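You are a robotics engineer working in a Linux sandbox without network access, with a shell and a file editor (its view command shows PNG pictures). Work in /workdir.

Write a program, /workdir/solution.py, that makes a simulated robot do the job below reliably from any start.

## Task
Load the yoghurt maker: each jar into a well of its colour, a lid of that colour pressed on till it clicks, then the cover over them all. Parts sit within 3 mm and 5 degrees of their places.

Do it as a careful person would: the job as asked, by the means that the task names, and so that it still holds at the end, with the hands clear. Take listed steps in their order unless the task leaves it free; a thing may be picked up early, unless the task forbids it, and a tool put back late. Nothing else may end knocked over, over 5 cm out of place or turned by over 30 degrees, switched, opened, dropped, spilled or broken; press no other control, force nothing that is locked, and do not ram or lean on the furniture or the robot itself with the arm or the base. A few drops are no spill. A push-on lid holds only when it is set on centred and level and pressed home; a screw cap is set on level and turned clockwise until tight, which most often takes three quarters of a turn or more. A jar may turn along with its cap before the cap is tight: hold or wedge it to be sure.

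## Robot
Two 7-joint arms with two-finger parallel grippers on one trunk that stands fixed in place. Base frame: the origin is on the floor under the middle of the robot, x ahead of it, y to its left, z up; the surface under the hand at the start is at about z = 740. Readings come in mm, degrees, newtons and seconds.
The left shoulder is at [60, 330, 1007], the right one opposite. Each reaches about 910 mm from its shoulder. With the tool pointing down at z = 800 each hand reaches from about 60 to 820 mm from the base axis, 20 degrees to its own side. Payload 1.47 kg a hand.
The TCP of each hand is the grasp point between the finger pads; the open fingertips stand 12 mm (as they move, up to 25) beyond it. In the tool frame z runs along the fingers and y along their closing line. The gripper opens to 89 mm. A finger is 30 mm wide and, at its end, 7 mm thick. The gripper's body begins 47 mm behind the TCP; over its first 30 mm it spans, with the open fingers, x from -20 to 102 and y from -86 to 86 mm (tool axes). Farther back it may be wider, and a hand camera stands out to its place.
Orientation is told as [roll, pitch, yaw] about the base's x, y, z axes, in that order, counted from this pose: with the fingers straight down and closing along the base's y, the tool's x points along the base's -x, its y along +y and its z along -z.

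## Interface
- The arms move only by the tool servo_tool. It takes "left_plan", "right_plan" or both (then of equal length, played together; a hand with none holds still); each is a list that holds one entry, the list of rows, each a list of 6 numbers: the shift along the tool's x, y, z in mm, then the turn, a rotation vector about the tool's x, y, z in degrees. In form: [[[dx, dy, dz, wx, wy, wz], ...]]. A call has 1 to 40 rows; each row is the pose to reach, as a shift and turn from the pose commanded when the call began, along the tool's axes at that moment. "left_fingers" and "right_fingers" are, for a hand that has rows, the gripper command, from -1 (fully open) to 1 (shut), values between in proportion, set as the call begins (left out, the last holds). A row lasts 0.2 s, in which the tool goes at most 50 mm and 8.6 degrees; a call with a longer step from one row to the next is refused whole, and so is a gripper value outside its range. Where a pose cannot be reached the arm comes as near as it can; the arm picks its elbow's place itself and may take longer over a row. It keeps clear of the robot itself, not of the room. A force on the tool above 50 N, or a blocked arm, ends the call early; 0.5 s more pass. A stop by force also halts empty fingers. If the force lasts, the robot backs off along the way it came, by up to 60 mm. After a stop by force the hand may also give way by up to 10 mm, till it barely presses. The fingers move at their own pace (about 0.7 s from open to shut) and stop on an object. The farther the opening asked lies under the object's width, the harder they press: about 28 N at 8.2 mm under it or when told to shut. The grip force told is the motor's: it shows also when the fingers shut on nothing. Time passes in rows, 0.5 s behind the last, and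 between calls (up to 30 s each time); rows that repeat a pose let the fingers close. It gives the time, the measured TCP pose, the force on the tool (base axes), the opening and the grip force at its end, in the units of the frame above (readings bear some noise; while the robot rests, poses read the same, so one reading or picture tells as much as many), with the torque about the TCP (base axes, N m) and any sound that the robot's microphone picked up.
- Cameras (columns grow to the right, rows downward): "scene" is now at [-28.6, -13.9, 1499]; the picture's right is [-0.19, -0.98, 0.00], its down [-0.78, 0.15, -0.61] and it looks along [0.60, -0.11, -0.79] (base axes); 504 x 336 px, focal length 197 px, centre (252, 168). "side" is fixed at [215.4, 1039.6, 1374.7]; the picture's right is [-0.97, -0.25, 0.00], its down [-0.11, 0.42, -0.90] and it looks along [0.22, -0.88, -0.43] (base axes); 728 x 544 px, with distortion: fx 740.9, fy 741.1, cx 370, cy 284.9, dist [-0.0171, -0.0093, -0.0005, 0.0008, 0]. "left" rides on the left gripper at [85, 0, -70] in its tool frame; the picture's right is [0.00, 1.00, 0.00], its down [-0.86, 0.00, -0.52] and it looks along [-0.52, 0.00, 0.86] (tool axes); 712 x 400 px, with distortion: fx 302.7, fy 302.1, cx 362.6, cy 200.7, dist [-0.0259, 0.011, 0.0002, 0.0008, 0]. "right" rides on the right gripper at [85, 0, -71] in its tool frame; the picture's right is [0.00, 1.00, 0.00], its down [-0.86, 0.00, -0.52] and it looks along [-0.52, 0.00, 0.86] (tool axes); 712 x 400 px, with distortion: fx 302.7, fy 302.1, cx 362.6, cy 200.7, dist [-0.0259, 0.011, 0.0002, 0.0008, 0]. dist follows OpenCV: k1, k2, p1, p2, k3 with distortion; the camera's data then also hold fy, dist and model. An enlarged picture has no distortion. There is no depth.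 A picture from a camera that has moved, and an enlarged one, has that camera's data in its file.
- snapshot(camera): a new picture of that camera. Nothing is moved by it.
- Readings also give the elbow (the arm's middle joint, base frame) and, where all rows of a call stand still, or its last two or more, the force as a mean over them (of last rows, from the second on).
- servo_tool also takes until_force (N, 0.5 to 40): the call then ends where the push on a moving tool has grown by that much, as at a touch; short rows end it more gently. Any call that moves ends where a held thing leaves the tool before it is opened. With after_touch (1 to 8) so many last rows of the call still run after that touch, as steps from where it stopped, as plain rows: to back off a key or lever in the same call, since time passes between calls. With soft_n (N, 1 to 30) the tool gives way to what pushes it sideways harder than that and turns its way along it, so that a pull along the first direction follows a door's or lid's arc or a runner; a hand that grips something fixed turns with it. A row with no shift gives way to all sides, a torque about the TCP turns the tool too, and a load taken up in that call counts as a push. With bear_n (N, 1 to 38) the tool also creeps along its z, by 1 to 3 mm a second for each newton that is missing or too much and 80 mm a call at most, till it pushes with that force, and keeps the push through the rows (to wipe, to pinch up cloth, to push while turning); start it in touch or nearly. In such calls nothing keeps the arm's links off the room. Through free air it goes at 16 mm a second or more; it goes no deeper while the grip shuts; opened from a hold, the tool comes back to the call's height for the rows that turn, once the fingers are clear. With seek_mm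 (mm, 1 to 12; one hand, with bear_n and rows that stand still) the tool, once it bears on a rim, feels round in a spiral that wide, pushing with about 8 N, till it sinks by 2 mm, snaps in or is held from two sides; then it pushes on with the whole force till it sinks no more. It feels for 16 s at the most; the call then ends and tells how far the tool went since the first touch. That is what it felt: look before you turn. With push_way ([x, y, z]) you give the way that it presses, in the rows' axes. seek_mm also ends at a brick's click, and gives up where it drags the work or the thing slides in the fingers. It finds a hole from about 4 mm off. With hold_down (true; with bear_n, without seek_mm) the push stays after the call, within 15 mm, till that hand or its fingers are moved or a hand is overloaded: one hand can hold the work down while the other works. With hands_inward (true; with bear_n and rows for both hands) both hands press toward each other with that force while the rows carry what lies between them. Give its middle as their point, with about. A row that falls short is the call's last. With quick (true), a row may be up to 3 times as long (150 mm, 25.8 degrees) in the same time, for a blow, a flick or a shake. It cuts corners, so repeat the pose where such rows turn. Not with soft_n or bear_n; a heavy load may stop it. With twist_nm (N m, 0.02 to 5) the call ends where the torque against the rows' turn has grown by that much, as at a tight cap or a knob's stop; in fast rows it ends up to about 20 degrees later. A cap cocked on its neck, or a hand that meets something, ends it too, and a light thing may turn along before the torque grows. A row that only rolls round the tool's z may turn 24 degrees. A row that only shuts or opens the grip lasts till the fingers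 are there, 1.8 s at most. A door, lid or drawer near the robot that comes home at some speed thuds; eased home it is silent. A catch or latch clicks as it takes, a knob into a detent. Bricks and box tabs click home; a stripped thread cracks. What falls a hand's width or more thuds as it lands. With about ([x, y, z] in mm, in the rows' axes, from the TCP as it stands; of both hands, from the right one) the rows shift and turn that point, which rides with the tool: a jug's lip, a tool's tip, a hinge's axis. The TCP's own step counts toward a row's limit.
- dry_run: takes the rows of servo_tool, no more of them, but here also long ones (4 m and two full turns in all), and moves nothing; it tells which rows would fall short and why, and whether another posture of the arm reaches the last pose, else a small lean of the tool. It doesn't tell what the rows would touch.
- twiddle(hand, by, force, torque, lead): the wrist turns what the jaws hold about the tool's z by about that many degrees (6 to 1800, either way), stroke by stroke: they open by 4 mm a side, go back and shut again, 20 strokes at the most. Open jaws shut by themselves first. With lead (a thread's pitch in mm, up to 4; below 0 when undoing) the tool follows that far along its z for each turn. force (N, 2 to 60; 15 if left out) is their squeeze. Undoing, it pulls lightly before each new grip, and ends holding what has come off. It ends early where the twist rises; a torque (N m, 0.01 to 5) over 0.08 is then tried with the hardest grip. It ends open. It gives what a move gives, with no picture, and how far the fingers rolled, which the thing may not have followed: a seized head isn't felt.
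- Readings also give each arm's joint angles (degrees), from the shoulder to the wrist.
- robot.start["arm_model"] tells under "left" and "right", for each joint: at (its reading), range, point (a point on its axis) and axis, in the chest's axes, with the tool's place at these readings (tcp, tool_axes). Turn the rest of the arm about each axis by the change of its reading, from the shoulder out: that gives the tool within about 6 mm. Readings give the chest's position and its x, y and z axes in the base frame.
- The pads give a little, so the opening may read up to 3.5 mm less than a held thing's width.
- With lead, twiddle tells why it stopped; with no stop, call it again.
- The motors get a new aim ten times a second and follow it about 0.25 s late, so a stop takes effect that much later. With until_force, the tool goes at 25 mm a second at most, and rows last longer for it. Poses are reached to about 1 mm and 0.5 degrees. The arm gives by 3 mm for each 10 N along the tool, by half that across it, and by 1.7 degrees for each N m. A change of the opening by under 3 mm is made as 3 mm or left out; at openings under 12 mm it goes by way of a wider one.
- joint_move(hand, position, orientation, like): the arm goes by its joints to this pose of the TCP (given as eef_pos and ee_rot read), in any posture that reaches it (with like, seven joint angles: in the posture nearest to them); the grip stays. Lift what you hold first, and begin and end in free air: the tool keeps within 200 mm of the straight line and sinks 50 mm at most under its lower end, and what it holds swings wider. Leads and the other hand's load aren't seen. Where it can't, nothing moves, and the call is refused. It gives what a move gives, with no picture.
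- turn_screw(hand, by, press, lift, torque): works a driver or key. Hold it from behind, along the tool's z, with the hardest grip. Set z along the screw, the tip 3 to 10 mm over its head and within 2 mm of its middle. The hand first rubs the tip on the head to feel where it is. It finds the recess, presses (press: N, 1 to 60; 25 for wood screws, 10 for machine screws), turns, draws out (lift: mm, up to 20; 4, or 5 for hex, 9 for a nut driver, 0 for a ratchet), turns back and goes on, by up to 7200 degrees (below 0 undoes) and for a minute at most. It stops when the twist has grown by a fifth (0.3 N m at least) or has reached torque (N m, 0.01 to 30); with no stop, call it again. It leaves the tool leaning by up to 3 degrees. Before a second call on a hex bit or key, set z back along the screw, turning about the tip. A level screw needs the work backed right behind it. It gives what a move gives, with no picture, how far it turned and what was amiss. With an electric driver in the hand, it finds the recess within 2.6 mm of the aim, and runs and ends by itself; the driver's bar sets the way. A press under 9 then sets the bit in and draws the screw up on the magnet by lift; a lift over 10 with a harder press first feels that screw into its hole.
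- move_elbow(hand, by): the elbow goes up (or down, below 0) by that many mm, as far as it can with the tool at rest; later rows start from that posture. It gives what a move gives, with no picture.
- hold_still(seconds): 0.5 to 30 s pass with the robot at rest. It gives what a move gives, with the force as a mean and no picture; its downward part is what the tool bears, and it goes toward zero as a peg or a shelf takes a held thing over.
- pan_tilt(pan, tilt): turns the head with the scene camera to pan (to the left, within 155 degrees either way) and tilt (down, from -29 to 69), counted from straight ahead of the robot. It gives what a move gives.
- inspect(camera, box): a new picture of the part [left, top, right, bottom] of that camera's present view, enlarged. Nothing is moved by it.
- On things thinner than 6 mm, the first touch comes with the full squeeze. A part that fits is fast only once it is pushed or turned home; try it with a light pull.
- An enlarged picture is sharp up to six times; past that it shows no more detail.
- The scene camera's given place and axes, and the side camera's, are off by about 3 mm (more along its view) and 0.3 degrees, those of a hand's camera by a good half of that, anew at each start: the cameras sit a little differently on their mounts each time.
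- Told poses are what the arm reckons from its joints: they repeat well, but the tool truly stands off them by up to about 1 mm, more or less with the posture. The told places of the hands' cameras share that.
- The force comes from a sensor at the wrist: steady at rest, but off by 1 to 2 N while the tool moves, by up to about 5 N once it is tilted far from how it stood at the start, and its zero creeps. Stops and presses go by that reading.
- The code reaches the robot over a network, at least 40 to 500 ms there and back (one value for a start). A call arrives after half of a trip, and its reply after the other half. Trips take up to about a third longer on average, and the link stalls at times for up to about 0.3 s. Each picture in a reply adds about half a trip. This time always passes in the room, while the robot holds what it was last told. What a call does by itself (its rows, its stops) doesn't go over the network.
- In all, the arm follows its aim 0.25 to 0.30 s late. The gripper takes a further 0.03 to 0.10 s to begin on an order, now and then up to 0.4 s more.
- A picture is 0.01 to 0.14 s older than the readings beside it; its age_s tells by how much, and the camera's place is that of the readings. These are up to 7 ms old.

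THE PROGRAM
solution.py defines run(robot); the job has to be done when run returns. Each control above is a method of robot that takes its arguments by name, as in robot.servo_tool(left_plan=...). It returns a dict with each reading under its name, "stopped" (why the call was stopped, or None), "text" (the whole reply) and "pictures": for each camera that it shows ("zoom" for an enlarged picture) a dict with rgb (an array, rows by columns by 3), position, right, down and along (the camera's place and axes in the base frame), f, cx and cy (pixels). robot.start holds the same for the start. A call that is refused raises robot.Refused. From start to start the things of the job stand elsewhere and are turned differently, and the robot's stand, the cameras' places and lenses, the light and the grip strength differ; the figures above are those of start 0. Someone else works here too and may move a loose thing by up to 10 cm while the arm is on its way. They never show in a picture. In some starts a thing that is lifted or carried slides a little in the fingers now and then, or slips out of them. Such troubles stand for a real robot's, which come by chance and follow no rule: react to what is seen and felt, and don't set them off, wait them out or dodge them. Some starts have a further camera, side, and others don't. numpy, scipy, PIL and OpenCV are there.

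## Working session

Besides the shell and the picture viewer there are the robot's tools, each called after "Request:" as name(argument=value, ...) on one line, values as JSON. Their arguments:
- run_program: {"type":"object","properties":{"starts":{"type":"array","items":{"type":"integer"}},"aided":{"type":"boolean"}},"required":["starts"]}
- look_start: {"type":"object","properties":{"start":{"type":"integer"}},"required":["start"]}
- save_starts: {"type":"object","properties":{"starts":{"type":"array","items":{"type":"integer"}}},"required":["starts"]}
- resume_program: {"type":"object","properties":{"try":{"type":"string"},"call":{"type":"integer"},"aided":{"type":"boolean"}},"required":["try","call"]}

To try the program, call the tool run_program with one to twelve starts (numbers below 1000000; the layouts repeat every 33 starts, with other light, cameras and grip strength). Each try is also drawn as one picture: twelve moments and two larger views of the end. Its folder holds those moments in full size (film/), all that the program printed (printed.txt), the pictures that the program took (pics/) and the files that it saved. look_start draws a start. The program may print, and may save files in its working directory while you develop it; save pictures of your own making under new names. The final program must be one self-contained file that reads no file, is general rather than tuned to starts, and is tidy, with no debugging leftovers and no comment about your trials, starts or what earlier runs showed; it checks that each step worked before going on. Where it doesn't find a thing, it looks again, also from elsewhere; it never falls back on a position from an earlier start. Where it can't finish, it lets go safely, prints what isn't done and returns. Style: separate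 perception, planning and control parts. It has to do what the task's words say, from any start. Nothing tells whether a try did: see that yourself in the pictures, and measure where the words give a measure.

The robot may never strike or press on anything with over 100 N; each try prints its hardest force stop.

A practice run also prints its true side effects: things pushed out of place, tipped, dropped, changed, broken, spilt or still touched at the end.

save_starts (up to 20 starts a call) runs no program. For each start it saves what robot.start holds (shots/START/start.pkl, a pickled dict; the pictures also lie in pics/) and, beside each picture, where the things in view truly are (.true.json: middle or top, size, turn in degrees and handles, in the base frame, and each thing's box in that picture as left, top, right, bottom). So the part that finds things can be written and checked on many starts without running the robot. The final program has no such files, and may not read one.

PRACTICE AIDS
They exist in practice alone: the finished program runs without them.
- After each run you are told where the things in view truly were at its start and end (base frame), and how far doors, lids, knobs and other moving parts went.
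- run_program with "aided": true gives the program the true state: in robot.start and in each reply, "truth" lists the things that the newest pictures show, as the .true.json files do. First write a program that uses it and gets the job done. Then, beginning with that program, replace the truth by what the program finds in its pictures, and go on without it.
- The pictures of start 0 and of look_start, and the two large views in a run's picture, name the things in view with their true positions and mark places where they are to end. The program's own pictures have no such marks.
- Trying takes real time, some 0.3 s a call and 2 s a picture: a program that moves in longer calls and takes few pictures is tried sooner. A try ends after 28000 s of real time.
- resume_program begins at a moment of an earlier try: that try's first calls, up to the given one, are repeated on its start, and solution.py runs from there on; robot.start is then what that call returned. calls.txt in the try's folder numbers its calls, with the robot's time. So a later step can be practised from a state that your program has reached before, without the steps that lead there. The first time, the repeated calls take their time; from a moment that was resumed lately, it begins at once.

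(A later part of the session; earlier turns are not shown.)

Request:
run_program(starts=[47,49,55,56,57,58,59,60,61,62,64,66], aided=true)

```text
start 47: the program ran to its end; ended at 994 s after 548 calls; force stops 0; side effects: none; picture: runs/020_start47/film.png
truly, at the start (base frame, mm): yoghurt maker middle [627.0, -102.0, 765.0], turned -88.0 degrees; blueberry yoghurt jar middle [621.0, 189.0, 772.0], turned -105.0 degrees; maple yoghurt jar middle [719.0, 81.0, 772.0], turned 8.0 degrees; strawberry yoghurt jar middle [474.0, 264.0, 772.0], turned 30.0 degrees; maple yoghurt jar middle [536.0, 96.0, 772.0], turned -115.0 degrees; blueberry yoghurt jar middle [742.0, 283.0, 772.0], turned 167.0 degrees; strawberry yoghurt jar middle [702.0, 181.0, 772.0], turned -92.0 degrees; maple yoghurt jar middle [633.0, 91.0, 772.0], turned 38.0 degrees; yoghurt maker cover middle [687.0, -397.0, 796.0], turned -62.0 degrees; blue jar lid middle [447.0, 172.0, 747.0], turned 47.0 degrees; yellow jar lid middle [454.0, -232.0, 747.0], turned 15.0 degrees; red jar lid middle [447.0, -38.0, 747.0], turned -79.0 degrees; yellow jar lid middle [630.0, 284.0, 747.0], turned 123.0 degrees; blue jar lid middle [415.0, -324.0, 747.0], turned 157.0 degrees; red jar lid middle [436.0, 61.0, 747.0], turned -115.0 degrees; yellow jar lid middle [448.0, -123.0, 747.0], turned 163.0 degrees
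truly, at the end (base frame, mm): yoghurt maker middle [627.0, -102.0, 765.0], turned -88.0 degrees; blueberry yoghurt jar middle [553.0, -106.0, 810.0], turned -132.0 degrees; maple yoghurt jar middle [583.0, -163.0, 810.0], turned -15.0 degrees; strawberry yoghurt jar middle [647.0, -175.0, 810.0], turned -1.0 degrees; maple yoghurt jar middle [579.0, -45.0, 810.0], turned -123.0 degrees; blueberry yoghurt jar middle [695.0, -68.0, 810.0], turned 68.0 degrees; strawberry yoghurt jar middle [642.0, -29.0, 810.0], turned -111.0 degrees; maple yoghurt jar middle [696.0, -132.0, 810.0], turned 7.0 degrees; yoghurt maker cover middle [628.0, -102.0, 826.0], turned -34.0 degrees; blue jar lid middle [553.0, -106.0, 839.0], turned -2.0 degrees; yellow jar lid middle [579.0, -45.0, 839.0], turned 30.0 degrees; red jar lid middle [642.0, -29.0, 839.0], turned -114.0 degrees; yellow jar lid middle [583.0, -163.0, 839.0], turned 64.0 degrees; blue jar lid middle [695.0, -68.0, 839.0], turned 109.0 degrees; red jar lid middle [647.0, -175.0, 839.0], turned -150.0 degrees; yellow jar lid middle [696.0, -132.0, 839.0], turned 178.0 degrees
Setback: the yellow jar is no longer where it was
Setback: the red jar slipped out of the fingers
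Setback: the yellow jar slipped out of the fingers

start 49: the program ran to its end; ended at 3341 s after 1477 calls; force stops 0; side effects: yogurt jar on the floor; picture: runs/020_start49/film.png
truly, at the start (base frame, mm): yoghurt maker middle [629.0, -70.0, 765.0], turned -93.0 degrees; blueberry yoghurt jar middle [447.0, 218.0, 772.0], turned 124.0 degrees; maple yoghurt jar middle [720.0, 179.0, 772.0], turned -90.0 degrees; strawberry yoghurt jar middle [622.0, 316.0, 772.0], turned 38.0 degrees; maple yoghurt jar middle [654.0, 98.0, 772.0], turned 93.0 degrees; blueberry yoghurt jar middle [725.0, 267.0, 772.0], turned -91.0 degrees; strawberry yoghurt jar middle [547.0, 227.0, 772.0], turned -75.0 degrees; maple yoghurt jar middle [547.0, 124.0, 772.0], turned -10.0 degrees; yoghurt maker cover middle [675.0, -345.0, 796.0], turned -177.0 degrees; blue jar lid middle [443.0, 33.0, 747.0], turned 1.0 degrees; yellow jar lid middle [472.0, -251.0, 747.0], turned -21.0 degrees; red jar lid middle [443.0, -45.0, 747.0], turned -1.0 degrees; yellow jar lid middle [478.0, 317.0, 747.0], turned -47.0 degrees; blue jar lid middle [421.0, -344.0, 747.0], turned -110.0 degrees; red jar lid middle [464.0, 108.0, 747.0], turned -97.0 degrees; yellow jar lid middle [439.0, -130.0, 747.0], turned -8.0 degrees
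truly, at the end (base frame, mm): yoghurt maker middle [629.0, -70.0, 765.0], turned -93.0 degrees; blueberry yoghurt jar middle [555.0, -65.0, 810.0], turned 98.0 degrees; maple yoghurt jar middle [580.0, -127.0, 810.0], turned -118.0 degrees; strawberry yoghurt jar middle [586.0, 389.0, 26.0], turned -9.0 degrees; maple yoghurt jar middle [587.0, -9.0, 810.0], turned 77.0 degrees; blueberry yoghurt jar middle [698.0, -42.0, 810.0], turned -112.0 degrees; strawberry yoghurt jar middle [650.0, 2.0, 810.0], turned -87.0 degrees; maple yoghurt jar middle [696.0, -105.0, 810.0], turned 10.0 degrees; yoghurt maker cover middle [675.0, -345.0, 796.0], turned -177.0 degrees; blue jar lid middle [698.0, -42.0, 839.0], turned 4.0 degrees; yellow jar lid middle [587.0, -9.0, 839.0], turned -1.0 degrees; red jar lid middle [650.0, 2.0, 839.0], turned 19.0 degrees; yellow jar lid middle [580.0, -127.0, 839.0], turned -86.0 degrees; blue jar lid middle [555.0, -65.0, 839.0], turned -35.0 degrees; red jar lid middle [464.0, 108.0, 747.0], turned -97.0 degrees; yellow jar lid middle [696.0, -105.0, 839.0], turned -11.0 degrees
Setback: the red jar slipped out of the fingers
missing [('jar', 'red')]
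missing [('jar', 'red')]
missing [('jar', 'red')]
Setback: the yellow jar is no longer where it was
missing [('jar', 'red')]
missing [('jar', 'red')]
missing [('jar', 'red')]
Setback: no jar for the places left is in sight and in reach
missing [('jar', 'red')]
missing [('jar', 'red')]
missing [('jar', 'red')]
Setback: no jar for the places left is in sight and in reach
missing [('jar', 'red')]
missing [('jar', 'red')]
missing [('jar', 'red')]
Setback: no jar for the places left is in sight and in reach
missing [('jar', 'red')]
missing [('jar', 'red')]
missing [('jar', 'red')]
Setback: no jar for the places left is in sight and in reach
missing [('jar', 'red')]
missing [('jar', 'red')]
missing [('jar', 'red')]
Setback: no jar for the places left is in sight and in reach
missing [('jar', 'red')]
missing [('jar', 'red')]
missing [('jar', 'red')]
Setback: no jar for the places left is in sight and in reach
missing [('jar', 'red')]
missing [('jar', 'red')]
missing [('jar', 'red')]
seat blue lid of well 0 True -0.8 4.5 [-1.5 -1.1  1.1]
Setback: no jar for the places left is in sight and in reach
missing [('jar', 'red')]
missing [('jar', 'red')]
missing [('jar', 'red')]
Setback: no jar for the places left is in sight and in reach
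missing [('jar', 'red')]
missing [('jar', 'red')]
missing [('jar', 'red')]
Setback: no jar for the places left is in sight and in reach
missing [('jar', 'red')]
missing [('jar', 'red')]
missing [('jar', 'red')]
Setback: no jar for the places left is in sight and in reach
missing [('jar', 'red')]
missing [('jar', 'red')]
missing [('jar', 'red')]
Setback: no jar for the places left is in sight and in reach
missing [('jar', 'red')]
missing [('jar', 'red')]
missing [('jar', 'red')]
Setback: no jar for the places left is in sight and in reach
missing [('jar', 'red')]
missing [('jar', 'red')]
missing [('jar', 'red')]
Setback: no jar for the places left is in sight and in reach
missing [('jar', 'red')]
missing [('jar', 'red')]
missing [('jar', 'red')]
Setback: no jar for the places left is in sight and in reach
Not done: the red jar of well 5 is not in place
Not done: the red lid of well 5 is not in place
Not done: the cover is not in place

start 55: the program ran to its end; ended at 749 s after 462 calls; force stops 0; side effects: none; picture: runs/020_start55/film.png
truly, at the start (base frame, mm): yoghurt maker middle [580.0, -190.0, 765.0], turned -90.0 degrees; blueberry yoghurt jar middle [584.0, 107.0, 772.0], turned -90.0 degrees; maple yoghurt jar middle [680.0, -20.0, 772.0], turned -85.0 degrees; strawberry yoghurt jar middle [499.0, 180.0, 772.0], turned 152.0 degrees; maple yoghurt jar middle [581.0, -14.0, 772.0], turned 88.0 degrees; blueberry yoghurt jar middle [681.0, 187.0, 772.0], turned 19.0 degrees; strawberry yoghurt jar middle [680.0, 67.0, 772.0], turned -26.0 degrees; maple yoghurt jar middle [502.0, 39.0, 772.0], turned -107.0 degrees; yoghurt maker cover middle [653.0, -513.0, 796.0], turned -169.0 degrees; blue jar lid middle [399.0,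 176.0, 747.0], turned -131.0 degrees; yellow jar lid middle [411.0, -371.0, 747.0], turned 155.0 degrees; red jar lid middle [401.0, -144.0, 747.0], turned -29.0 degrees; yellow jar lid middle [408.0, 75.0, 747.0], turned -17.0 degrees; blue jar lid middle [451.0, -514.0, 747.0], turned 28.0 degrees; red jar lid middle [357.0, -29.0, 747.0], turned 34.0 degrees; yellow jar lid middle [413.0, -264.0, 747.0], turned 9.0 degrees
truly, at the end (base frame, mm): yoghurt maker middle [580.0, -190.0, 765.0], turned -90.0 degrees; blueberry yoghurt jar middle [506.0, -191.0, 810.0], turned -117.0 degrees; maple yoghurt jar middle [648.0, -222.0, 810.0], turned -91.0 degrees; strawberry yoghurt jar middle [598.0, -263.0, 810.0], turned 105.0 degrees; maple yoghurt jar middle [534.0, -248.0, 810.0], turned 67.0 degrees; blueberry yoghurt jar middle [648.0, -158.0, 810.0], turned -83.0 degrees; strawberry yoghurt jar middle [598.0, -117.0, 810.0], turned -43.0 degrees; maple yoghurt jar middle [534.0, -130.0, 810.0], turned -119.0 degrees; yoghurt maker cover middle [581.0, -189.0, 826.0], turned -137.0 degrees; blue jar lid middle [506.0, -191.0, 839.0], turned 179.0 degrees; yellow jar lid middle [534.0, -130.0, 839.0], turned -170.0 degrees; red jar lid middle [598.0, -263.0, 839.0], turned -51.0 degrees; yellow jar lid middle [534.0, -248.0, 839.0], turned -91.0 degrees; blue jar lid middle [648.0, -158.0, 839.0], turned 19.0 degrees; red jar lid middle [598.0, -117.0, 839.0], turned -9.0 degrees; yellow jar lid middle [648.0, -222.0, 839.0], turned 79.0 degrees
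seat red jar of well 5 True 6.6 0.0 [ 0.   0.2 -1.2]

start 56: the program ran to its end; ended at 811 s after 459 calls; force stops 0; side effects: none; picture: runs/020_start56/film.png
truly, at the start (base frame, mm): yoghurt maker middle [691.0, -205.0, 765.0], turned -88.0 degrees; blueberry yoghurt jar middle [679.0, -33.0, 772.0], turned -167.0 degrees; maple yoghurt jar middle [782.0, -32.0, 772.0], turned -82.0 degrees; strawberry yoghurt jar middle [447.0, 111.0, 772.0], turned 107.0 degrees; maple yoghurt jar middle [694.0, 42.0, 772.0], turned -176.0 degrees; blueberry yoghurt jar middle [693.0, 164.0, 772.0], turned 6.0 degrees; strawberry yoghurt jar middle [772.0, 104.0, 772.0], turned -82.0 degrees; maple yoghurt jar middle [596.0, 28.0, 772.0], turned 76.0 degrees; yoghurt maker cover middle [744.0, -470.0, 796.0], turned 174.0 degrees; blue jar lid middle [487.0, -95.0, 747.0], turned -1.0 degrees; yellow jar lid middle [527.0, -383.0, 747.0], turned 150.0 degrees; red jar lid middle [500.0, -179.0, 747.0], turned 117.0 degrees; yellow jar lid middle [587.0, 153.0, 747.0], turned -137.0 degrees; blue jar lid middle [542.0, -477.0, 747.0], turned -95.0 degrees; red jar lid middle [488.0, -1.0, 747.0], turned -7.0 degrees; yellow jar lid middle [521.0, -291.0, 747.0], turned -8.0 degrees
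truly, at the end (base frame, mm): yoghurt maker middle [691.0, -205.0, 765.0], turned -88.0 degrees; blueberry yoghurt jar middle [758.0, -170.0, 810.0], turned 174.0 degrees; maple yoghurt jar middle [761.0, -234.0, 810.0], turned -42.0 degrees; strawberry yoghurt jar middle [711.0, -276.0, 810.0], turned 62.0 degrees; maple yoghurt jar middle [647.0, -265.0, 810.0], turned 161.0 degrees; blueberry yoghurt jar middle [616.0, -207.0, 810.0], turned -33.0 degrees; strawberry yoghurt jar middle [704.0, -131.0, 810.0], turned -97.0 degrees; maple yoghurt jar middle [643.0, -147.0, 810.0], turned 76.0 degrees; yoghurt maker cover middle [692.0, -204.0, 826.0], turned -163.0 degrees; blue jar lid middle [616.0, -207.0, 839.0], turned 43.0 degrees; yellow jar lid middle [643.0, -147.0, 839.0], turned -171.0 degrees; red jar lid middle [704.0, -131.0, 839.0], turned 101.0 degrees; yellow jar lid middle [761.0, -234.0, 839.0], turned -127.0 degrees; blue jar lid middle [758.0, -170.0, 839.0], turned -132.0 degrees; red jar lid middle [711.0, -276.0, 839.0], turned -39.0 degrees; yellow jar lid middle [647.0, -265.0, 839.0], turned -16.0 degrees
seat blue lid of well 0 True 6.0 0.0 [ 0.3 -0.1  0.7]
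seat blue lid of well 0 True 6.2 -0.0 [-0.6  0.5  0.7]
seat blue lid of well 0 True 6.4 -0.0 [-0.1  0.   0.6]

start 57: the program ran to its end; ended at 771 s after 442 calls; force stops 0; side effects: none; picture: runs/020_start57/film.png
truly, at the start (base frame, mm): yoghurt maker middle [680.0, -140.0, 765.0], turned -90.0 degrees; blueberry yoghurt jar middle [500.0, 139.0, 772.0], turned -65.0 degrees; maple yoghurt jar middle [768.0, 61.0, 772.0], turned -92.0 degrees; strawberry yoghurt jar middle [609.0, 247.0, 772.0], turned 98.0 degrees; maple yoghurt jar middle [619.0, 35.0, 772.0], turned 99.0 degrees; blueberry yoghurt jar middle [772.0, 240.0, 772.0], turned 26.0 degrees; strawberry yoghurt jar middle [790.0, 152.0, 772.0], turned 97.0 degrees; maple yoghurt jar middle [625.0, 129.0, 772.0], turned 154.0 degrees; yoghurt maker cover middle [692.0, -416.0, 796.0], turned -98.0 degrees; blue jar lid middle [508.0, -53.0, 747.0], turned -73.0 degrees; yellow jar lid middle [502.0, -360.0, 747.0], turned -8.0 degrees; red jar lid middle [509.0, -131.0, 747.0], turned 0.0 degrees; yellow jar lid middle [501.0, 234.0, 747.0], turned -41.0 degrees; blue jar lid middle [469.0, -468.0, 747.0], turned 46.0 degrees; red jar lid middle [498.0, 54.0, 747.0], turned 13.0 degrees; yellow jar lid middle [501.0, -232.0, 747.0], turned -38.0 degrees
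truly, at the end (base frame, mm): yoghurt maker middle [680.0, -140.0, 765.0], turned -90.0 degrees; blueberry yoghurt jar middle [606.0, -139.0, 810.0], turned -83.0 degrees; maple yoghurt jar middle [634.0, -82.0, 810.0], turned -106.0 degrees; strawberry yoghurt jar middle [698.0, -212.0, 810.0], turned 62.0 degrees; maple yoghurt jar middle [635.0, -199.0, 810.0], turned 39.0 degrees; blueberry yoghurt jar middle [748.0, -108.0, 810.0], turned -50.0 degrees; strawberry yoghurt jar middle [698.0, -67.0, 810.0], turned 89.0 degrees; maple yoghurt jar middle [748.0, -172.0, 810.0], turned 173.0 degrees; yoghurt maker cover middle [681.0, -139.0, 826.0], turned -73.0 degrees; blue jar lid middle [748.0, -108.0, 839.0], turned -147.0 degrees; yellow jar lid middle [635.0, -199.0, 839.0], turned -61.0 degrees; red jar lid middle [698.0, -67.0, 839.0], turned -32.0 degrees; yellow jar lid middle [748.0, -172.0, 839.0], turned -40.0 degrees; blue jar lid middle [606.0, -139.0, 839.0], turned 139.0 degrees; red jar lid middle [698.0, -212.0, 839.0], turned -18.0 degrees; yellow jar lid middle [634.0, -82.0, 839.0], turned -7.0 degrees
seat blue lid of well 0 True 7.1 0.0 [ 0.4 -0.1  0.2]

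start 58: the program ran to its end; ended at 1308 s after 696 calls; force stops 0; side effects: none; picture: runs/020_start58/film.png
truly, at the start (base frame, mm): yoghurt maker middle [682.0, -47.0, 765.0], turned -88.0 degrees; blueberry yoghurt jar middle [676.0, 272.0, 772.0], turned 6.0 degrees; maple yoghurt jar middle [515.0, 235.0, 772.0], turned 4.0 degrees; strawberry yoghurt jar middle [597.0, 296.0, 772.0], turned -86.0 degrees; maple yoghurt jar middle [756.0, 136.0, 772.0], turned 169.0 degrees; blueberry yoghurt jar middle [516.0, 308.0, 772.0], turned -172.0 degrees; strawberry yoghurt jar middle [668.0, 125.0, 772.0], turned -86.0 degrees; maple yoghurt jar middle [582.0, 154.0, 772.0], turned -135.0 degrees; yoghurt maker cover middle [684.0, -319.0, 796.0], turned -96.0 degrees; blue jar lid middle [481.0, 45.0, 747.0], turned -91.0 degrees; yellow jar lid middle [512.0, -205.0, 747.0], turned 3.0 degrees; red jar lid middle [506.0, -45.0, 747.0], turned 4.0 degrees; yellow jar lid middle [773.0, 250.0, 747.0], turned 94.0 degrees; blue jar lid middle [495.0, -354.0, 747.0], turned -60.0 degrees; red jar lid middle [474.0, 155.0, 747.0], turned -15.0 degrees; yellow jar lid middle [497.0, -122.0, 747.0], turned 5.0 degrees
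truly, at the end (base frame, mm): yoghurt maker middle [683.0, -47.0, 765.0], turned -88.0 degrees; blueberry yoghurt jar middle [608.0, -50.0, 810.0], turned -20.0 degrees; maple yoghurt jar middle [751.0, -77.0, 810.0], turned -27.0 degrees; strawberry yoghurt jar middle [697.0, 26.0, 810.0], turned -107.0 degrees; maple yoghurt jar middle [639.0, -108.0, 810.0], turned 148.0 degrees; blueberry yoghurt jar middle [750.0, -12.0, 810.0], turned 139.0 degrees; strawberry yoghurt jar middle [703.0, -120.0, 810.0], turned -61.0 degrees; maple yoghurt jar middle [635.0, 9.0, 810.0], turned -135.0 degrees; yoghurt maker cover middle [683.0, -47.0, 826.0], turned -76.0 degrees; blue jar lid middle [750.0, -12.0, 839.0], turned -103.0 degrees; yellow jar lid middle [635.0, 9.0, 839.0], turned 18.0 degrees; red jar lid middle [703.0, -120.0, 839.0], turned -16.0 degrees; yellow jar lid middle [639.0, -108.0, 839.0], turned 78.0 degrees; blue jar lid middle [608.0, -50.0, 839.0], turned 51.0 degrees; red jar lid middle [697.0, 26.0, 839.0], turned -16.0 degrees; yellow jar lid middle [751.0, -77.0, 839.0], turned 24.0 degrees
Setback: the red jar slipped out of the fingers
Setback: the blue jar is no longer where it was
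seat red lid of well 1 True 0.6 4.4 [0.1 0.9 2.8]
Setback: the left hand has no free way
seat blue lid of well 0 True 6.4 -0.0 [0.3 0.2 2.2]
Setback: the left hand has no free way
missing [('cover', '')]
Setback: the left hand has no free way

start 59: the program ran to its end; ended at 780 s after 446 calls; force stops 0; side effects: none; picture: runs/020_start59/film.png
truly, at the start (base frame, mm): yoghurt maker middle [630.0, -190.0, 765.0], turned -90.0 degrees; blueberry yoghurt jar middle [593.0, 75.0, 772.0], turned 17.0 degrees; maple yoghurt jar middle [695.0, -27.0, 772.0], turned 0.0 degrees; strawberry yoghurt jar middle [488.0, 162.0, 772.0], turned -144.0 degrees; maple yoghurt jar middle [582.0, -17.0, 772.0], turned -59.0 degrees; blueberry yoghurt jar middle [725.0, 165.0, 772.0], turned 1.0 degrees; strawberry yoghurt jar middle [723.0, 83.0, 772.0], turned -116.0 degrees; maple yoghurt jar middle [622.0, 164.0, 772.0], turned 69.0 degrees; yoghurt maker cover middle [728.0, -480.0, 796.0], turned -88.0 degrees; blue jar lid middle [451.0, -106.0, 747.0], turned -1.0 degrees; yellow jar lid middle [518.0, -391.0, 747.0], turned 15.0 degrees; red jar lid middle [460.0, -187.0, 747.0], turned 12.0 degrees; yellow jar lid middle [447.0, 76.0, 747.0], turned -93.0 degrees; blue jar lid middle [474.0, -501.0, 747.0], turned 8.0 degrees; red jar lid middle [484.0, -16.0, 747.0], turned 35.0 degrees; yellow jar lid middle [465.0, -277.0, 747.0], turned -9.0 degrees
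truly, at the end (base frame, mm): yoghurt maker middle [630.0, -190.0, 765.0], turned -90.0 degrees; blueberry yoghurt jar middle [698.0, -157.0, 810.0], turned 34.0 degrees; maple yoghurt jar middle [584.0, -248.0, 810.0], turned -17.0 degrees; strawberry yoghurt jar middle [648.0, -263.0, 810.0], turned 173.0 degrees; maple yoghurt jar middle [584.0, -131.0, 810.0], turned -59.0 degrees; blueberry yoghurt jar middle [556.0, -190.0, 810.0], turned -76.0 degrees; strawberry yoghurt jar middle [647.0, -118.0, 810.0], turned -152.0 degrees; maple yoghurt jar middle [699.0, -222.0, 810.0], turned 36.0 degrees; yoghurt maker cover middle [631.0, -190.0, 826.0], turned -62.0 degrees; blue jar lid middle [556.0, -190.0, 839.0], turned -24.0 degrees; yellow jar lid middle [584.0, -248.0, 839.0], turned 2.0 degrees; red jar lid middle [647.0, -118.0, 839.0], turned -23.0 degrees; yellow jar lid middle [699.0, -222.0, 839.0], turned -90.0 degrees; blue jar lid middle [698.0, -157.0, 839.0], turned -16.0 degrees; red jar lid middle [648.0, -263.0, 839.0], turned 5.0 degrees; yellow jar lid middle [584.0, -131.0, 839.0], turned 30.0 degrees

start 60: the program ran to its end; ended at 930 s after 535 calls; force stops 0; side effects: none; picture: runs/020_start60/film.png
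truly, at the start (base frame, mm): yoghurt maker middle [633.0, -35.0, 765.0], turned -92.0 degrees; blueberry yoghurt jar middle [636.0, 221.0, 772.0], turned -117.0 degrees; maple yoghurt jar middle [443.0, 247.0, 772.0], turned 105.0 degrees; strawberry yoghurt jar middle [612.0, 303.0, 772.0], turned 11.0 degrees; maple yoghurt jar middle [545.0, 135.0, 772.0], turned -109.0 degrees; blueberry yoghurt jar middle [744.0, 311.0, 772.0], turned -80.0 degrees; strawberry yoghurt jar middle [732.0, 139.0, 772.0], turned -48.0 degrees; maple yoghurt jar middle [554.0, 219.0, 772.0], turned -101.0 degrees; yoghurt maker cover middle [676.0, -309.0, 796.0], turned -88.0 degrees; blue jar lid middle [531.0, 321.0, 747.0], turned 101.0 degrees; yellow jar lid middle [437.0, -242.0, 747.0], turned 1.0 degrees; red jar lid middle [431.0, -23.0, 747.0], turned 13.0 degrees; yellow jar lid middle [451.0, 140.0, 747.0], turned 124.0 degrees; blue jar lid middle [481.0, -335.0, 747.0], turned 82.0 degrees; red jar lid middle [639.0, 135.0, 747.0], turned -94.0 degrees; yellow jar lid middle [450.0, -141.0, 747.0], turned -93.0 degrees
truly, at the end (base frame, mm): yoghurt maker middle [633.0, -35.0, 765.0], turned -92.0 degrees; blueberry yoghurt jar middle [559.0, -33.0, 810.0], turned -142.0 degrees; maple yoghurt jar middle [700.0, -69.0, 810.0], turned 71.0 degrees; strawberry yoghurt jar middle [653.0, 37.0, 810.0], turned -14.0 degrees; maple yoghurt jar middle [588.0, 25.0, 810.0], turned -124.0 degrees; blueberry yoghurt jar middle [702.0, -4.0, 810.0], turned -156.0 degrees; strawberry yoghurt jar middle [649.0, -109.0, 810.0], turned -69.0 degrees; maple yoghurt jar middle [585.0, -93.0, 810.0], turned -127.0 degrees; yoghurt maker cover middle [633.0, -34.0, 826.0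], turned -62.0 degrees; blue jar lid middle [702.0, -4.0, 839.0], turned 49.0 degrees; yellow jar lid middle [700.0, -69.0, 839.0], turned 40.0 degrees; red jar lid middle [649.0, -109.0, 839.0], turned -7.0 degrees; yellow jar lid middle [588.0, 25.0, 839.0], turned 108.0 degrees; blue jar lid middle [559.0, -33.0, 839.0], turned 179.0 degrees; red jar lid middle [653.0, 37.0, 839.0], turned -111.0 degrees; yellow jar lid middle [585.0, -93.0, 839.0], turned -80.0 degrees
Setback: the yellow jar slipped out of the fingers
transfer right yellow jar [605.5 111.9 741.5] 5.0 83.6 45 None 60.0 0
grip False [ -0. -32.  11.] 5.0
grip False [ -0. -32.  11.] 5.0
transfer left yellow jar [480.3 226.9 741.9] 65.0 -30.0 90 None -45.0 0
grip False [-29.    0.   26.9] 65.0
grip False [-29.    0.   26.9] 65.0

start 61: the program ran to its end; ended at 724 s after 442 calls; force stops 0; side effects: none; picture: runs/020_start61/film.png
truly, at the start (base frame, mm): yoghurt maker middle [587.0, -199.0, 765.0], turned -88.0 degrees; blueberry yoghurt jar middle [670.0, 98.0, 772.0], turned 49.0 degrees; maple yoghurt jar middle [617.0, -6.0, 772.0], turned -72.0 degrees; strawberry yoghurt jar middle [556.0, 172.0, 772.0], turned 179.0 degrees; maple yoghurt jar middle [526.0, -24.0, 772.0], turned 95.0 degrees; blueberry yoghurt jar middle [674.0, 178.0, 772.0], turned -86.0 degrees; strawberry yoghurt jar middle [553.0, 95.0, 772.0], turned -58.0 degrees; maple yoghurt jar middle [445.0, 152.0, 772.0], turned 84.0 degrees; yoghurt maker cover middle [636.0, -463.0, 796.0], turned -91.0 degrees; blue jar lid middle [404.0, -114.0, 747.0], turned -2.0 degrees; yellow jar lid middle [406.0, -350.0, 747.0], turned -135.0 degrees; red jar lid middle [412.0, -190.0, 747.0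], turned 0.0 degrees; yellow jar lid middle [399.0, 70.0, 747.0], turned 1.0 degrees; blue jar lid middle [458.0, -447.0, 747.0], turned -163.0 degrees; red jar lid middle [393.0, -21.0, 747.0], turned 171.0 degrees; yellow jar lid middle [384.0, -263.0, 747.0], turned 179.0 degrees
truly, at the end (base frame, mm): yoghurt maker middle [587.0, -199.0, 765.0], turned -88.0 degrees; blueberry yoghurt jar middle [513.0, -203.0, 810.0], turned 45.0 degrees; maple yoghurt jar middle [543.0, -260.0, 810.0], turned -94.0 degrees; strawberry yoghurt jar middle [603.0, -126.0, 810.0], turned 151.0 degrees; maple yoghurt jar middle [540.0, -142.0, 810.0], turned 93.0 degrees; blueberry yoghurt jar middle [653.0, -165.0, 810.0], turned -116.0 degrees; strawberry yoghurt jar middle [607.0, -272.0, 810.0], turned -94.0 degrees; maple yoghurt jar middle [657.0, -230.0, 810.0], turned 88.0 degrees; yoghurt maker cover middle [587.0, -199.0, 826.0], turned -64.0 degrees; blue jar lid middle [513.0, -203.0, 839.0], turned -24.0 degrees; yellow jar lid middle [540.0, -142.0, 839.0], turned -105.0 degrees; red jar lid middle [603.0, -126.0, 839.0], turned -36.0 degrees; yellow jar lid middle [543.0, -260.0, 839.0], turned -70.0 degrees; blue jar lid middle [653.0, -165.0, 839.0], turned -161.0 degrees; red jar lid middle [607.0, -272.0, 839.0], turned 135.0 degrees; yellow jar lid middle [657.0, -230.0, 839.0], turned -138.0 degrees

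start 62: the program ran to its end; ended at 762 s after 469 calls; force stops 0; side effects: none; picture: runs/020_start62/film.png
truly, at the start (base frame, mm): yoghurt maker middle [630.0, -140.0, 765.0], turned -90.0 degrees; blueberry yoghurt jar middle [631.0, 126.0, 772.0], turned -108.0 degrees; maple yoghurt jar middle [688.0, 39.0, 772.0], turned 59.0 degrees; strawberry yoghurt jar middle [521.0, 258.0, 772.0], turned -111.0 degrees; maple yoghurt jar middle [605.0, 32.0, 772.0], turned -77.0 degrees; blueberry yoghurt jar middle [734.0, 207.0, 772.0], turned 89.0 degrees; strawberry yoghurt jar middle [720.0, 125.0, 772.0], turned -73.0 degrees; maple yoghurt jar middle [508.0, 117.0, 772.0], turned -94.0 degrees; yoghurt maker cover middle [703.0, -437.0, 796.0], turned -159.0 degrees; blue jar lid middle [447.0, -54.0, 747.0], turned -87.0 degrees; yellow jar lid middle [450.0, -356.0, 747.0], turned -162.0 degrees; red jar lid middle [449.0, -141.0, 747.0], turned -107.0 degrees; yellow jar lid middle [431.0, 228.0, 747.0], turned 59.0 degrees; blue jar lid middle [478.0, -476.0, 747.0], turned -56.0 degrees; red jar lid middle [467.0, 40.0, 747.0], turned 14.0 degrees; yellow jar lid middle [450.0, -252.0, 747.0], turned -9.0 degrees
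truly, at the end (base frame, mm): yoghurt maker middle [630.0, -140.0, 765.0], turned -90.0 degrees; blueberry yoghurt jar middle [699.0, -107.0, 810.0], turned -127.0 degrees; maple yoghurt jar middle [585.0, -199.0, 810.0], turned 42.0 degrees; strawberry yoghurt jar middle [648.0, -213.0, 810.0], turned -153.0 degrees; maple yoghurt jar middle [699.0, -172.0, 810.0], turned -57.0 degrees; blueberry yoghurt jar middle [555.0, -140.0, 810.0], turned 26.0 degrees; strawberry yoghurt jar middle [648.0, -67.0, 810.0], turned -125.0 degrees; maple yoghurt jar middle [584.0, -81.0, 810.0], turned -103.0 degrees; yoghurt maker cover middle [631.0, -139.0, 826.0], turned -131.0 degrees; blue jar lid middle [555.0, -140.0, 839.0], turned -115.0 degrees; yellow jar lid middle [584.0, -81.0, 839.0], turned -133.0 degrees; red jar lid middle [648.0, -67.0, 839.0], turned -134.0 degrees; yellow jar lid middle [699.0, -172.0, 839.0], turned 51.0 degrees; blue jar lid middle [699.0, -107.0, 839.0], turned -88.0 degrees; red jar lid middle [648.0, -213.0, 839.0], turned -17.0 degrees; yellow jar lid middle [585.0, -199.0, 839.0], turned -46.0 degrees
Setback: the yellow jar is no longer where it was

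start 64: the program ran to its end; ended at 733 s after 465 calls; force stops 0; side effects: none; picture: runs/020_start64/film.png
truly, at the start (base frame, mm): yoghurt maker middle [630.0, -240.0, 765.0], turned -90.0 degrees; blueberry yoghurt jar middle [726.0, -64.0, 772.0], turned -85.0 degrees; maple yoghurt jar middle [644.0, -21.0, 772.0], turned 104.0 degrees; strawberry yoghurt jar middle [646.0, 110.0, 772.0], turned 8.0 degrees; maple yoghurt jar middle [422.0, -27.0, 772.0], turned 78.0 degrees; blueberry yoghurt jar middle [468.0, 159.0, 772.0], turned 84.0 degrees; strawberry yoghurt jar middle [743.0, 23.0, 772.0], turned 52.0 degrees; maple yoghurt jar middle [538.0, 73.0, 772.0], turned -84.0 degrees; yoghurt maker cover middle [667.0, -540.0, 796.0], turned 149.0 degrees; blue jar lid middle [443.0, -162.0, 747.0], turned -1.0 degrees; yellow jar lid middle [448.0, -411.0, 747.0], turned 1.0 degrees; red jar lid middle [449.0, -253.0, 747.0], turned -1.0 degrees; yellow jar lid middle [448.0, 78.0, 747.0], turned -79.0 degrees; blue jar lid middle [443.0, -533.0, 747.0], turned -12.0 degrees; red jar lid middle [512.0, -49.0, 747.0], turned -54.0 degrees; yellow jar lid middle [438.0, -327.0, 747.0], turned 6.0 degrees
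truly, at the end (base frame, mm): yoghurt maker middle [630.0, -240.0, 765.0], turned -90.0 degrees; blueberry yoghurt jar middle [556.0, -240.0, 810.0], turned -97.0 degrees; maple yoghurt jar middle [699.0, -273.0, 810.0], turned 82.0 degrees; strawberry yoghurt jar middle [648.0, -313.0, 810.0], turned -22.0 degrees; maple yoghurt jar middle [584.0, -181.0, 810.0], turned 79.0 degrees; blueberry yoghurt jar middle [698.0, -207.0, 810.0], turned 90.0 degrees; strawberry yoghurt jar middle [647.0, -166.0, 810.0], turned 37.0 degrees; maple yoghurt jar middle [584.0, -299.0, 810.0], turned -156.0 degrees; yoghurt maker cover middle [631.0, -240.0, 826.0], turned 177.0 degrees; blue jar lid middle [556.0, -240.0, 839.0], turned 50.0 degrees; yellow jar lid middle [584.0, -299.0, 839.0], turned -10.0 degrees; red jar lid middle [647.0, -166.0, 839.0], turned -37.0 degrees; yellow jar lid middle [584.0, -181.0, 839.0], turned -100.0 degrees; blue jar lid middle [698.0, -207.0, 839.0], turned -34.0 degrees; red jar lid middle [648.0, -313.0, 839.0], turned -84.0 degrees; yellow jar lid middle [699.0, -273.0, 839.0], turned 56.0 degrees
Setback: the yellow jar is no longer where it was

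start 66: the program ran to its end; ended at 742 s after 460 calls; force stops 0; side effects: none; picture: runs/020_start66/film.png
truly, at the start (base frame, mm): yoghurt maker middle [580.0, -152.0, 765.0], turned -92.0 degrees; blueberry yoghurt jar middle [576.0, 103.0, 772.0], turned -176.0 degrees; maple yoghurt jar middle [581.0, 24.0, 772.0], turned -68.0 degrees; strawberry yoghurt jar middle [429.0, 230.0, 772.0], turned 46.0 degrees; maple yoghurt jar middle [486.0, 18.0, 772.0], turned -95.0 degrees; blueberry yoghurt jar middle [682.0, 220.0, 772.0], turned -104.0 degrees; strawberry yoghurt jar middle [683.0, 25.0, 772.0], turned -53.0 degrees; maple yoghurt jar middle [492.0, 103.0, 772.0], turned -107.0 degrees; yoghurt maker cover middle [584.0, -417.0, 796.0], turned -85.0 degrees; blue jar lid middle [591.0, 191.0, 747.0], turned -133.0 degrees; yellow jar lid middle [400.0, -309.0, 747.0], turned 141.0 degrees; red jar lid middle [369.0, -70.0, 747.0], turned -16.0 degrees; yellow jar lid middle [403.0, 147.0, 747.0], turned -177.0 degrees; blue jar lid middle [407.0, -490.0, 747.0], turned 114.0 degrees; red jar lid middle [402.0, 16.0, 747.0], turned 5.0 degrees; yellow jar lid middle [401.0, -221.0, 747.0], turned 171.0 degrees
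truly, at the end (base frame, mm): yoghurt maker middle [581.0, -152.0, 765.0], turned -92.0 degrees; blueberry yoghurt jar middle [650.0, -122.0, 810.0], turned -161.0 degrees; maple yoghurt jar middle [532.0, -209.0, 810.0], turned -88.0 degrees; strawberry yoghurt jar middle [595.0, -226.0, 810.0], turned 0.0 degrees; maple yoghurt jar middle [537.0, -91.0, 810.0], turned -108.0 degrees; blueberry yoghurt jar middle [506.0, -149.0, 810.0], turned -115.0 degrees; strawberry yoghurt jar middle [601.0, -80.0, 810.0], turned -64.0 degrees; maple yoghurt jar middle [648.0, -187.0, 810.0], turned -139.0 degrees; yoghurt maker cover middle [582.0, -152.0, 826.0], turned -57.0 degrees; blue jar lid middle [506.0, -149.0, 839.0], turned 165.0 degrees; yellow jar lid middle [532.0, -209.0, 839.0], turned 112.0 degrees; red jar lid middle [601.0, -80.0, 839.0], turned -57.0 degrees; yellow jar lid middle [648.0, -187.0, 839.0], turned 178.0 degrees; blue jar lid middle [650.0, -122.0, 839.0], turned 88.0 degrees; red jar lid middle [595.0, -226.0, 839.0], turned -29.0 degrees; yellow jar lid middle [537.0, -91.0, 839.0], turned -145.0 degrees
```

```bash
cd /workdir; cat dev/slip.py; python3 dev/slip.py runs/020_start{47,49,58,60} runs/019_start{38,39,49}
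```

```text
import pickle,sys,numpy as np
for run in sys.argv[1:]:
    L=pickle.load(open(run+'/log.pkl','rb'))
    for i,l in enumerate(L):
        if l[0]=='note' and 'slipped' in l[2][0]:
            print(run,l[2][0]); kind='lid' if 'lid' in l[2][0] else 'jar' if 'jar' in l[2][0] else 'cover'
            j=i-1
            while L[j][0]!='servo_tool': j-=1
            s='left' if 'left_plan' in L[j][1] else 'right'
            k=j
            while not(L[k][0]=='servo_tool' and L[k][1].get(s+'_fingers')==1): k-=1
            p=np.array(L[k][2][s+'_eef_pos'])
            T=[t for t in L[k][2]['truth'] if t['name'].endswith(kind)]
            t0=min(T,key=lambda t:np.linalg.norm(np.array(t['centre'])-p)); others=[t['centre'] for t in T if t is not t0]
            for m in range(k,min(i+6,len(L))):
                if L[m][0]=='note': continue
                r=L[m][2]; T=[t for t in r.get('truth',[]) if t['name']==t0['name'] and all(np.linalg.norm(np.subtract(t['centre'],o))>3 for o in others)]
                if L[m][0]=='servo_tool' or m>i: print('  ',r.get('time_s'),r.get(s+'_eef_pos'),r.get(s+'_opening'),r.get(s+'_grip_force'),[(t['centre'],t['tilt'],t['yaw']) for t in T],[x for x in r['text'].splitlines() if x.startswith('heard') or x.startswith('stopped')])
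runs/020_start47 Setback: the red jar slipped out of the fingers
   130.2 [472.6, 261.8, 791.0] 52.0 27.4 [([474.0, 264.0, 772.0], 0, 30.0)] []
   132.5 [472.2, 262.6, 876.4] 4.8 4.0 [([470.0, 269.0, 772.0], 0, 37.0)] ['stopped in row 5 (right hand): the held thing left the tool; the commanded pose is now the measured one']
   138.2 [359.7, -419.9, 1077.9] 0.0 14.5 [([470.0, 269.0, 772.0], 0, 37.0)] []
   140.9 [359.8, -419.6, 1077.8] 0.0 15.2 [([470.0, 269.0, 772.0], 0, 37.0)] []
   None None None None [([470.0, 269.0, 772.0], 0, 37.0)] []
   143.0 [359.7, -419.7, 1077.8] 0.0 14.7 [([470.0, 269.0, 772.0], 0, 37.0)] []
   None None None None [([470.0, 269.0, 772.0], 0, 37.0)] []
runs/020_start47 Setback: the yellow jar slipped out of the fingers
   408.6 [535.5, 96.2, 791.3] 52.0 27.8 [([536.0, 97.0, 772.0], 0, -115.0)] []
   411.0 [535.3, 95.7, 871.9] 0.0 15.5 [([540.0, 93.0, 772.0], 0, -116.0)] ['stopped in row 5 (right hand): the held thing left the tool; the commanded pose is now the measured one']
   415.8 [360.3, -420.5, 1076.9] 0.0 16.0 [([540.0, 93.0, 772.0], 0, -116.0)] []
   418.5 [359.9, -420.0, 1076.6] 0.0 16.0 [([540.0, 93.0, 772.0], 0, -116.0)] []
   None None None None [([540.0, 93.0, 772.0], 0, -116.0)] []
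   420.6 [359.8, -420.1, 1076.6] 0.0 15.8 [([540.0, 93.0, 772.0], 0, -116.0)] []
   None None None None [([540.0, 93.0, 772.0], 0, -116.0)] []
runs/020_start49 Setback: the red jar slipped out of the fingers
   177.9 [620.5, 316.2, 792.0] 51.6 28.0 [([622.0, 316.0, 772.0], 0, 39.0)] []
   181.2 [619.1, 316.2, 902.4] 0.0 17.8 [([590.0, 460.0, 533.0], 135, -22.0)] ['stopped in row 6 (left hand): the held thing left the tool; the commanded pose is now the measured one']
   185.0 [359.8, 419.9, 1077.3] 0.0 17.9 [([586.0, 389.0, 26.0], 90, -9.0)] ['heard: thud']
   187.9 [619.6, 299.4, 1075.1] 88.8 0.0 [([586.0, 389.0, 26.0], 90, -9.0)] []
   None None None None [([586.0, 389.0, 26.0], 90, -9.0)] []
   190.3 [619.8, 189.7, 1074.8] 88.8 0.1 [([586.0, 389.0, 26.0], 90, -9.0)] []
   None None None None [([586.0, 389.0, 26.0], 90, -9.0)] []
runs/020_start58 Setback: the red jar slipped out of the fingers
   76.6 [664.7, 123.8, 791.5] 52.0 28.1 [([668.0, 125.0, 772.0], 0, -86.0)] []
   79.5 [664.7, 123.6, 895.2] 0.0 16.3 [([663.0, 149.0, 772.0], 0, -43.0)] ['stopped in row 6 (right hand): the held thing left the tool; the commanded pose is now the measured one']
   84.7 [359.2, -420.4, 1076.6] 0.0 16.1 [([663.0, 149.0, 772.0], 0, -43.0)] []
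   87.8 [359.4, -420.3, 1076.6] 0.0 16.5 [([663.0, 149.0, 772.0], 0, -43.0)] []
   None None None None [([663.0, 149.0, 772.0], 0, -43.0)] []
   90.1 [359.3, -420.3, 1076.5] 0.0 16.7 [([663.0, 149.0, 772.0], 0, -43.0)] []
   None None None None [([663.0, 149.0, 772.0], 0, -43.0)] []
runs/020_start60 Setback: the yellow jar slipped out of the fingers
   315.4 [544.6, 134.8, 791.7] 51.6 27.7 [([545.0, 135.0, 772.0], 0, -109.0)] []
   317.7 [543.9, 135.0, 882.5] 0.0 16.9 [([606.0, 110.0, 766.0], 90, -97.0)] ['stopped in row 5 (right hand): the held thing left the tool; the commanded pose is now the measured one']
   322.6 [360.2, -420.0, 1077.1] 0.0 16.9 [([606.0, 112.0, 765.0], 90, -97.0)] []
   325.3 [360.4, -419.8, 1077.0] 0.0 17.5 [([606.0, 112.0, 765.0], 90, -97.0)] []
   None None None None [([606.0, 112.0, 765.0], 90, -97.0)] []
   327.2 [360.4, -419.7, 1077.0] 0.0 17.6 [([606.0, 112.0, 765.0], 90, -97.0)] []
   None None None None [([606.0, 112.0, 765.0], 90, -97.0)] []
runs/019_start38 Setback: the blue jar slipped out of the fingers
   224.3 [784.9, 173.0, 792.6] 51.7 27.8 [([789.0, 176.0, 772.0], 0, 89.0)] []
   226.8 [784.3, 172.9, 887.4] 0.0 16.3 [([795.0, 174.0, 772.0], 0, 100.0)] ['stopped in row 5 (left hand): the held thing left the tool; the commanded pose is now the measured one']
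   231.3 [359.9, 419.7, 1077.4] 0.0 17.2 [([795.0, 174.0, 772.0], 0, 100.0)] []
   234.1 [620.5, 299.1, 1074.9] 88.7 0.0 [([795.0, 174.0, 772.0], 0, 100.0)] []
   None None None None [([795.0, 174.0, 772.0], 0, 100.0)] []
   236.2 [620.1, 189.7, 1075.1] 88.7 0.0 [([795.0, 174.0, 772.0], 0, 100.0)] []
   None None None None [([795.0, 174.0, 772.0], 0, 100.0)] []
runs/019_start38 Setback: the red jar slipped out of the fingers
   284.1 [821.7, 17.8, 792.4] 51.1 28.0 [([827.0, 16.0, 772.0], 0, 80.0)] []
   286.8 [822.4, 17.2, 898.7] 0.0 16.0 [([746.0, 32.0, 766.0], 90, 79.0)] ['stopped in row 6 (left hand): the held thing left the tool; the commanded pose is now the measured one']
   291.7 [360.1, 420.2, 1076.6] 0.0 16.8 [([746.0, 32.0, 766.0], 90, 79.0)] []
   294.5 [620.5, 299.6, 1075.1] 88.7 0.1 [([746.0, 32.0, 766.0], 90, 79.0)] []
   None None None None [([746.0, 32.0, 766.0], 90, 79.0)] []
   296.5 [620.0, 189.7, 1074.6] 88.7 0.0 [([746.0, 32.0, 766.0], 90, 79.0)] []
   None None None None [([746.0, 32.0, 766.0], 90, 79.0)] []
runs/019_start39 Setback: the blue jar slipped out of the fingers
   63.3 [664.1, 80.8, 791.6] 51.7 27.9 [([667.0, 82.0, 772.0], 0, 39.0)] []
   65.3 [664.3, 79.4, 880.3] 0.0 16.8 [([733.0, 79.0, 766.0], 90, -130.0)] ['stopped in row 5 (right hand): the held thing left the tool; the commanded pose is now the measured one']
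   70.2 [360.3, -420.0, 1076.1] 0.0 17.1 [([733.0, 79.0, 765.0], 90, -130.0)] []
   72.9 [360.5, -420.1, 1076.2] 0.0 16.8 [([733.0, 79.0, 765.0], 90, -130.0)] []
   None None None None [([733.0, 79.0, 765.0], 90, -130.0)] []
   74.6 [360.4, -420.0, 1076.2] 0.0 16.7 [([733.0, 79.0, 765.0], 90, -130.0)] []
   None None None None [([733.0, 79.0, 765.0], 90, -130.0)] []
runs/019_start39 Setback: the blue jar slipped out of the fingers
   421.5 [776.3, 228.4, 790.8] 52.0 27.7 [([779.0, 228.0, 772.0], 0, -124.0)] []
   423.7 [776.6, 228.9, 890.6] 0.0 17.2 [([761.0, 229.0, 772.0], 0, -129.0)] ['stopped in row 6 (left hand): the held thing left the tool; the commanded pose is now the measured one']
   428.0 [359.7, 420.2, 1076.9] 0.0 17.6 [([761.0, 229.0, 772.0], 0, -129.0)] []
   430.7 [619.7, 299.3, 1074.9] 88.7 0.1 [([761.0, 229.0, 772.0], 0, -129.0)] []
   None None None None [([761.0, 229.0, 772.0], 0, -129.0)] []
   432.5 [620.4, 189.9, 1075.2] 88.7 0.0 [([761.0, 229.0, 772.0], 0, -129.0)] []
   None None None None [([761.0, 229.0, 772.0], 0, -129.0)] []
runs/019_start49 Setback: the yellow jar slipped out of the fingers
   360.2 [546.9, 124.4, 791.5] 51.1 28.0 [([547.0, 124.0, 772.0], 0, -10.0)] []
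   363.6 [545.9, 123.7, 910.2] 0.0 17.6 [([547.0, 201.0, 766.0], 90, 16.0)] ['stopped in row 7 (right hand): the held thing left the tool; the commanded pose is now the measured one']
   368.5 [360.1, -420.8, 1077.7] 0.0 18.1 [([555.0, 203.0, 766.0], 90, 16.0)] []
   371.4 [360.2, -420.5, 1077.5] 0.0 19.1 [([555.0, 203.0, 766.0], 90, 16.0)] []
   None None None None [([555.0, 203.0, 766.0], 90, 16.0)] []
   373.9 [360.2, -420.4, 1077.5] 0.0 18.9 [([555.0, 203.0, 766.0], 90, 16.0)] []
   None None None None [([555.0, 203.0, 766.0], 90, 16.0)] []
```

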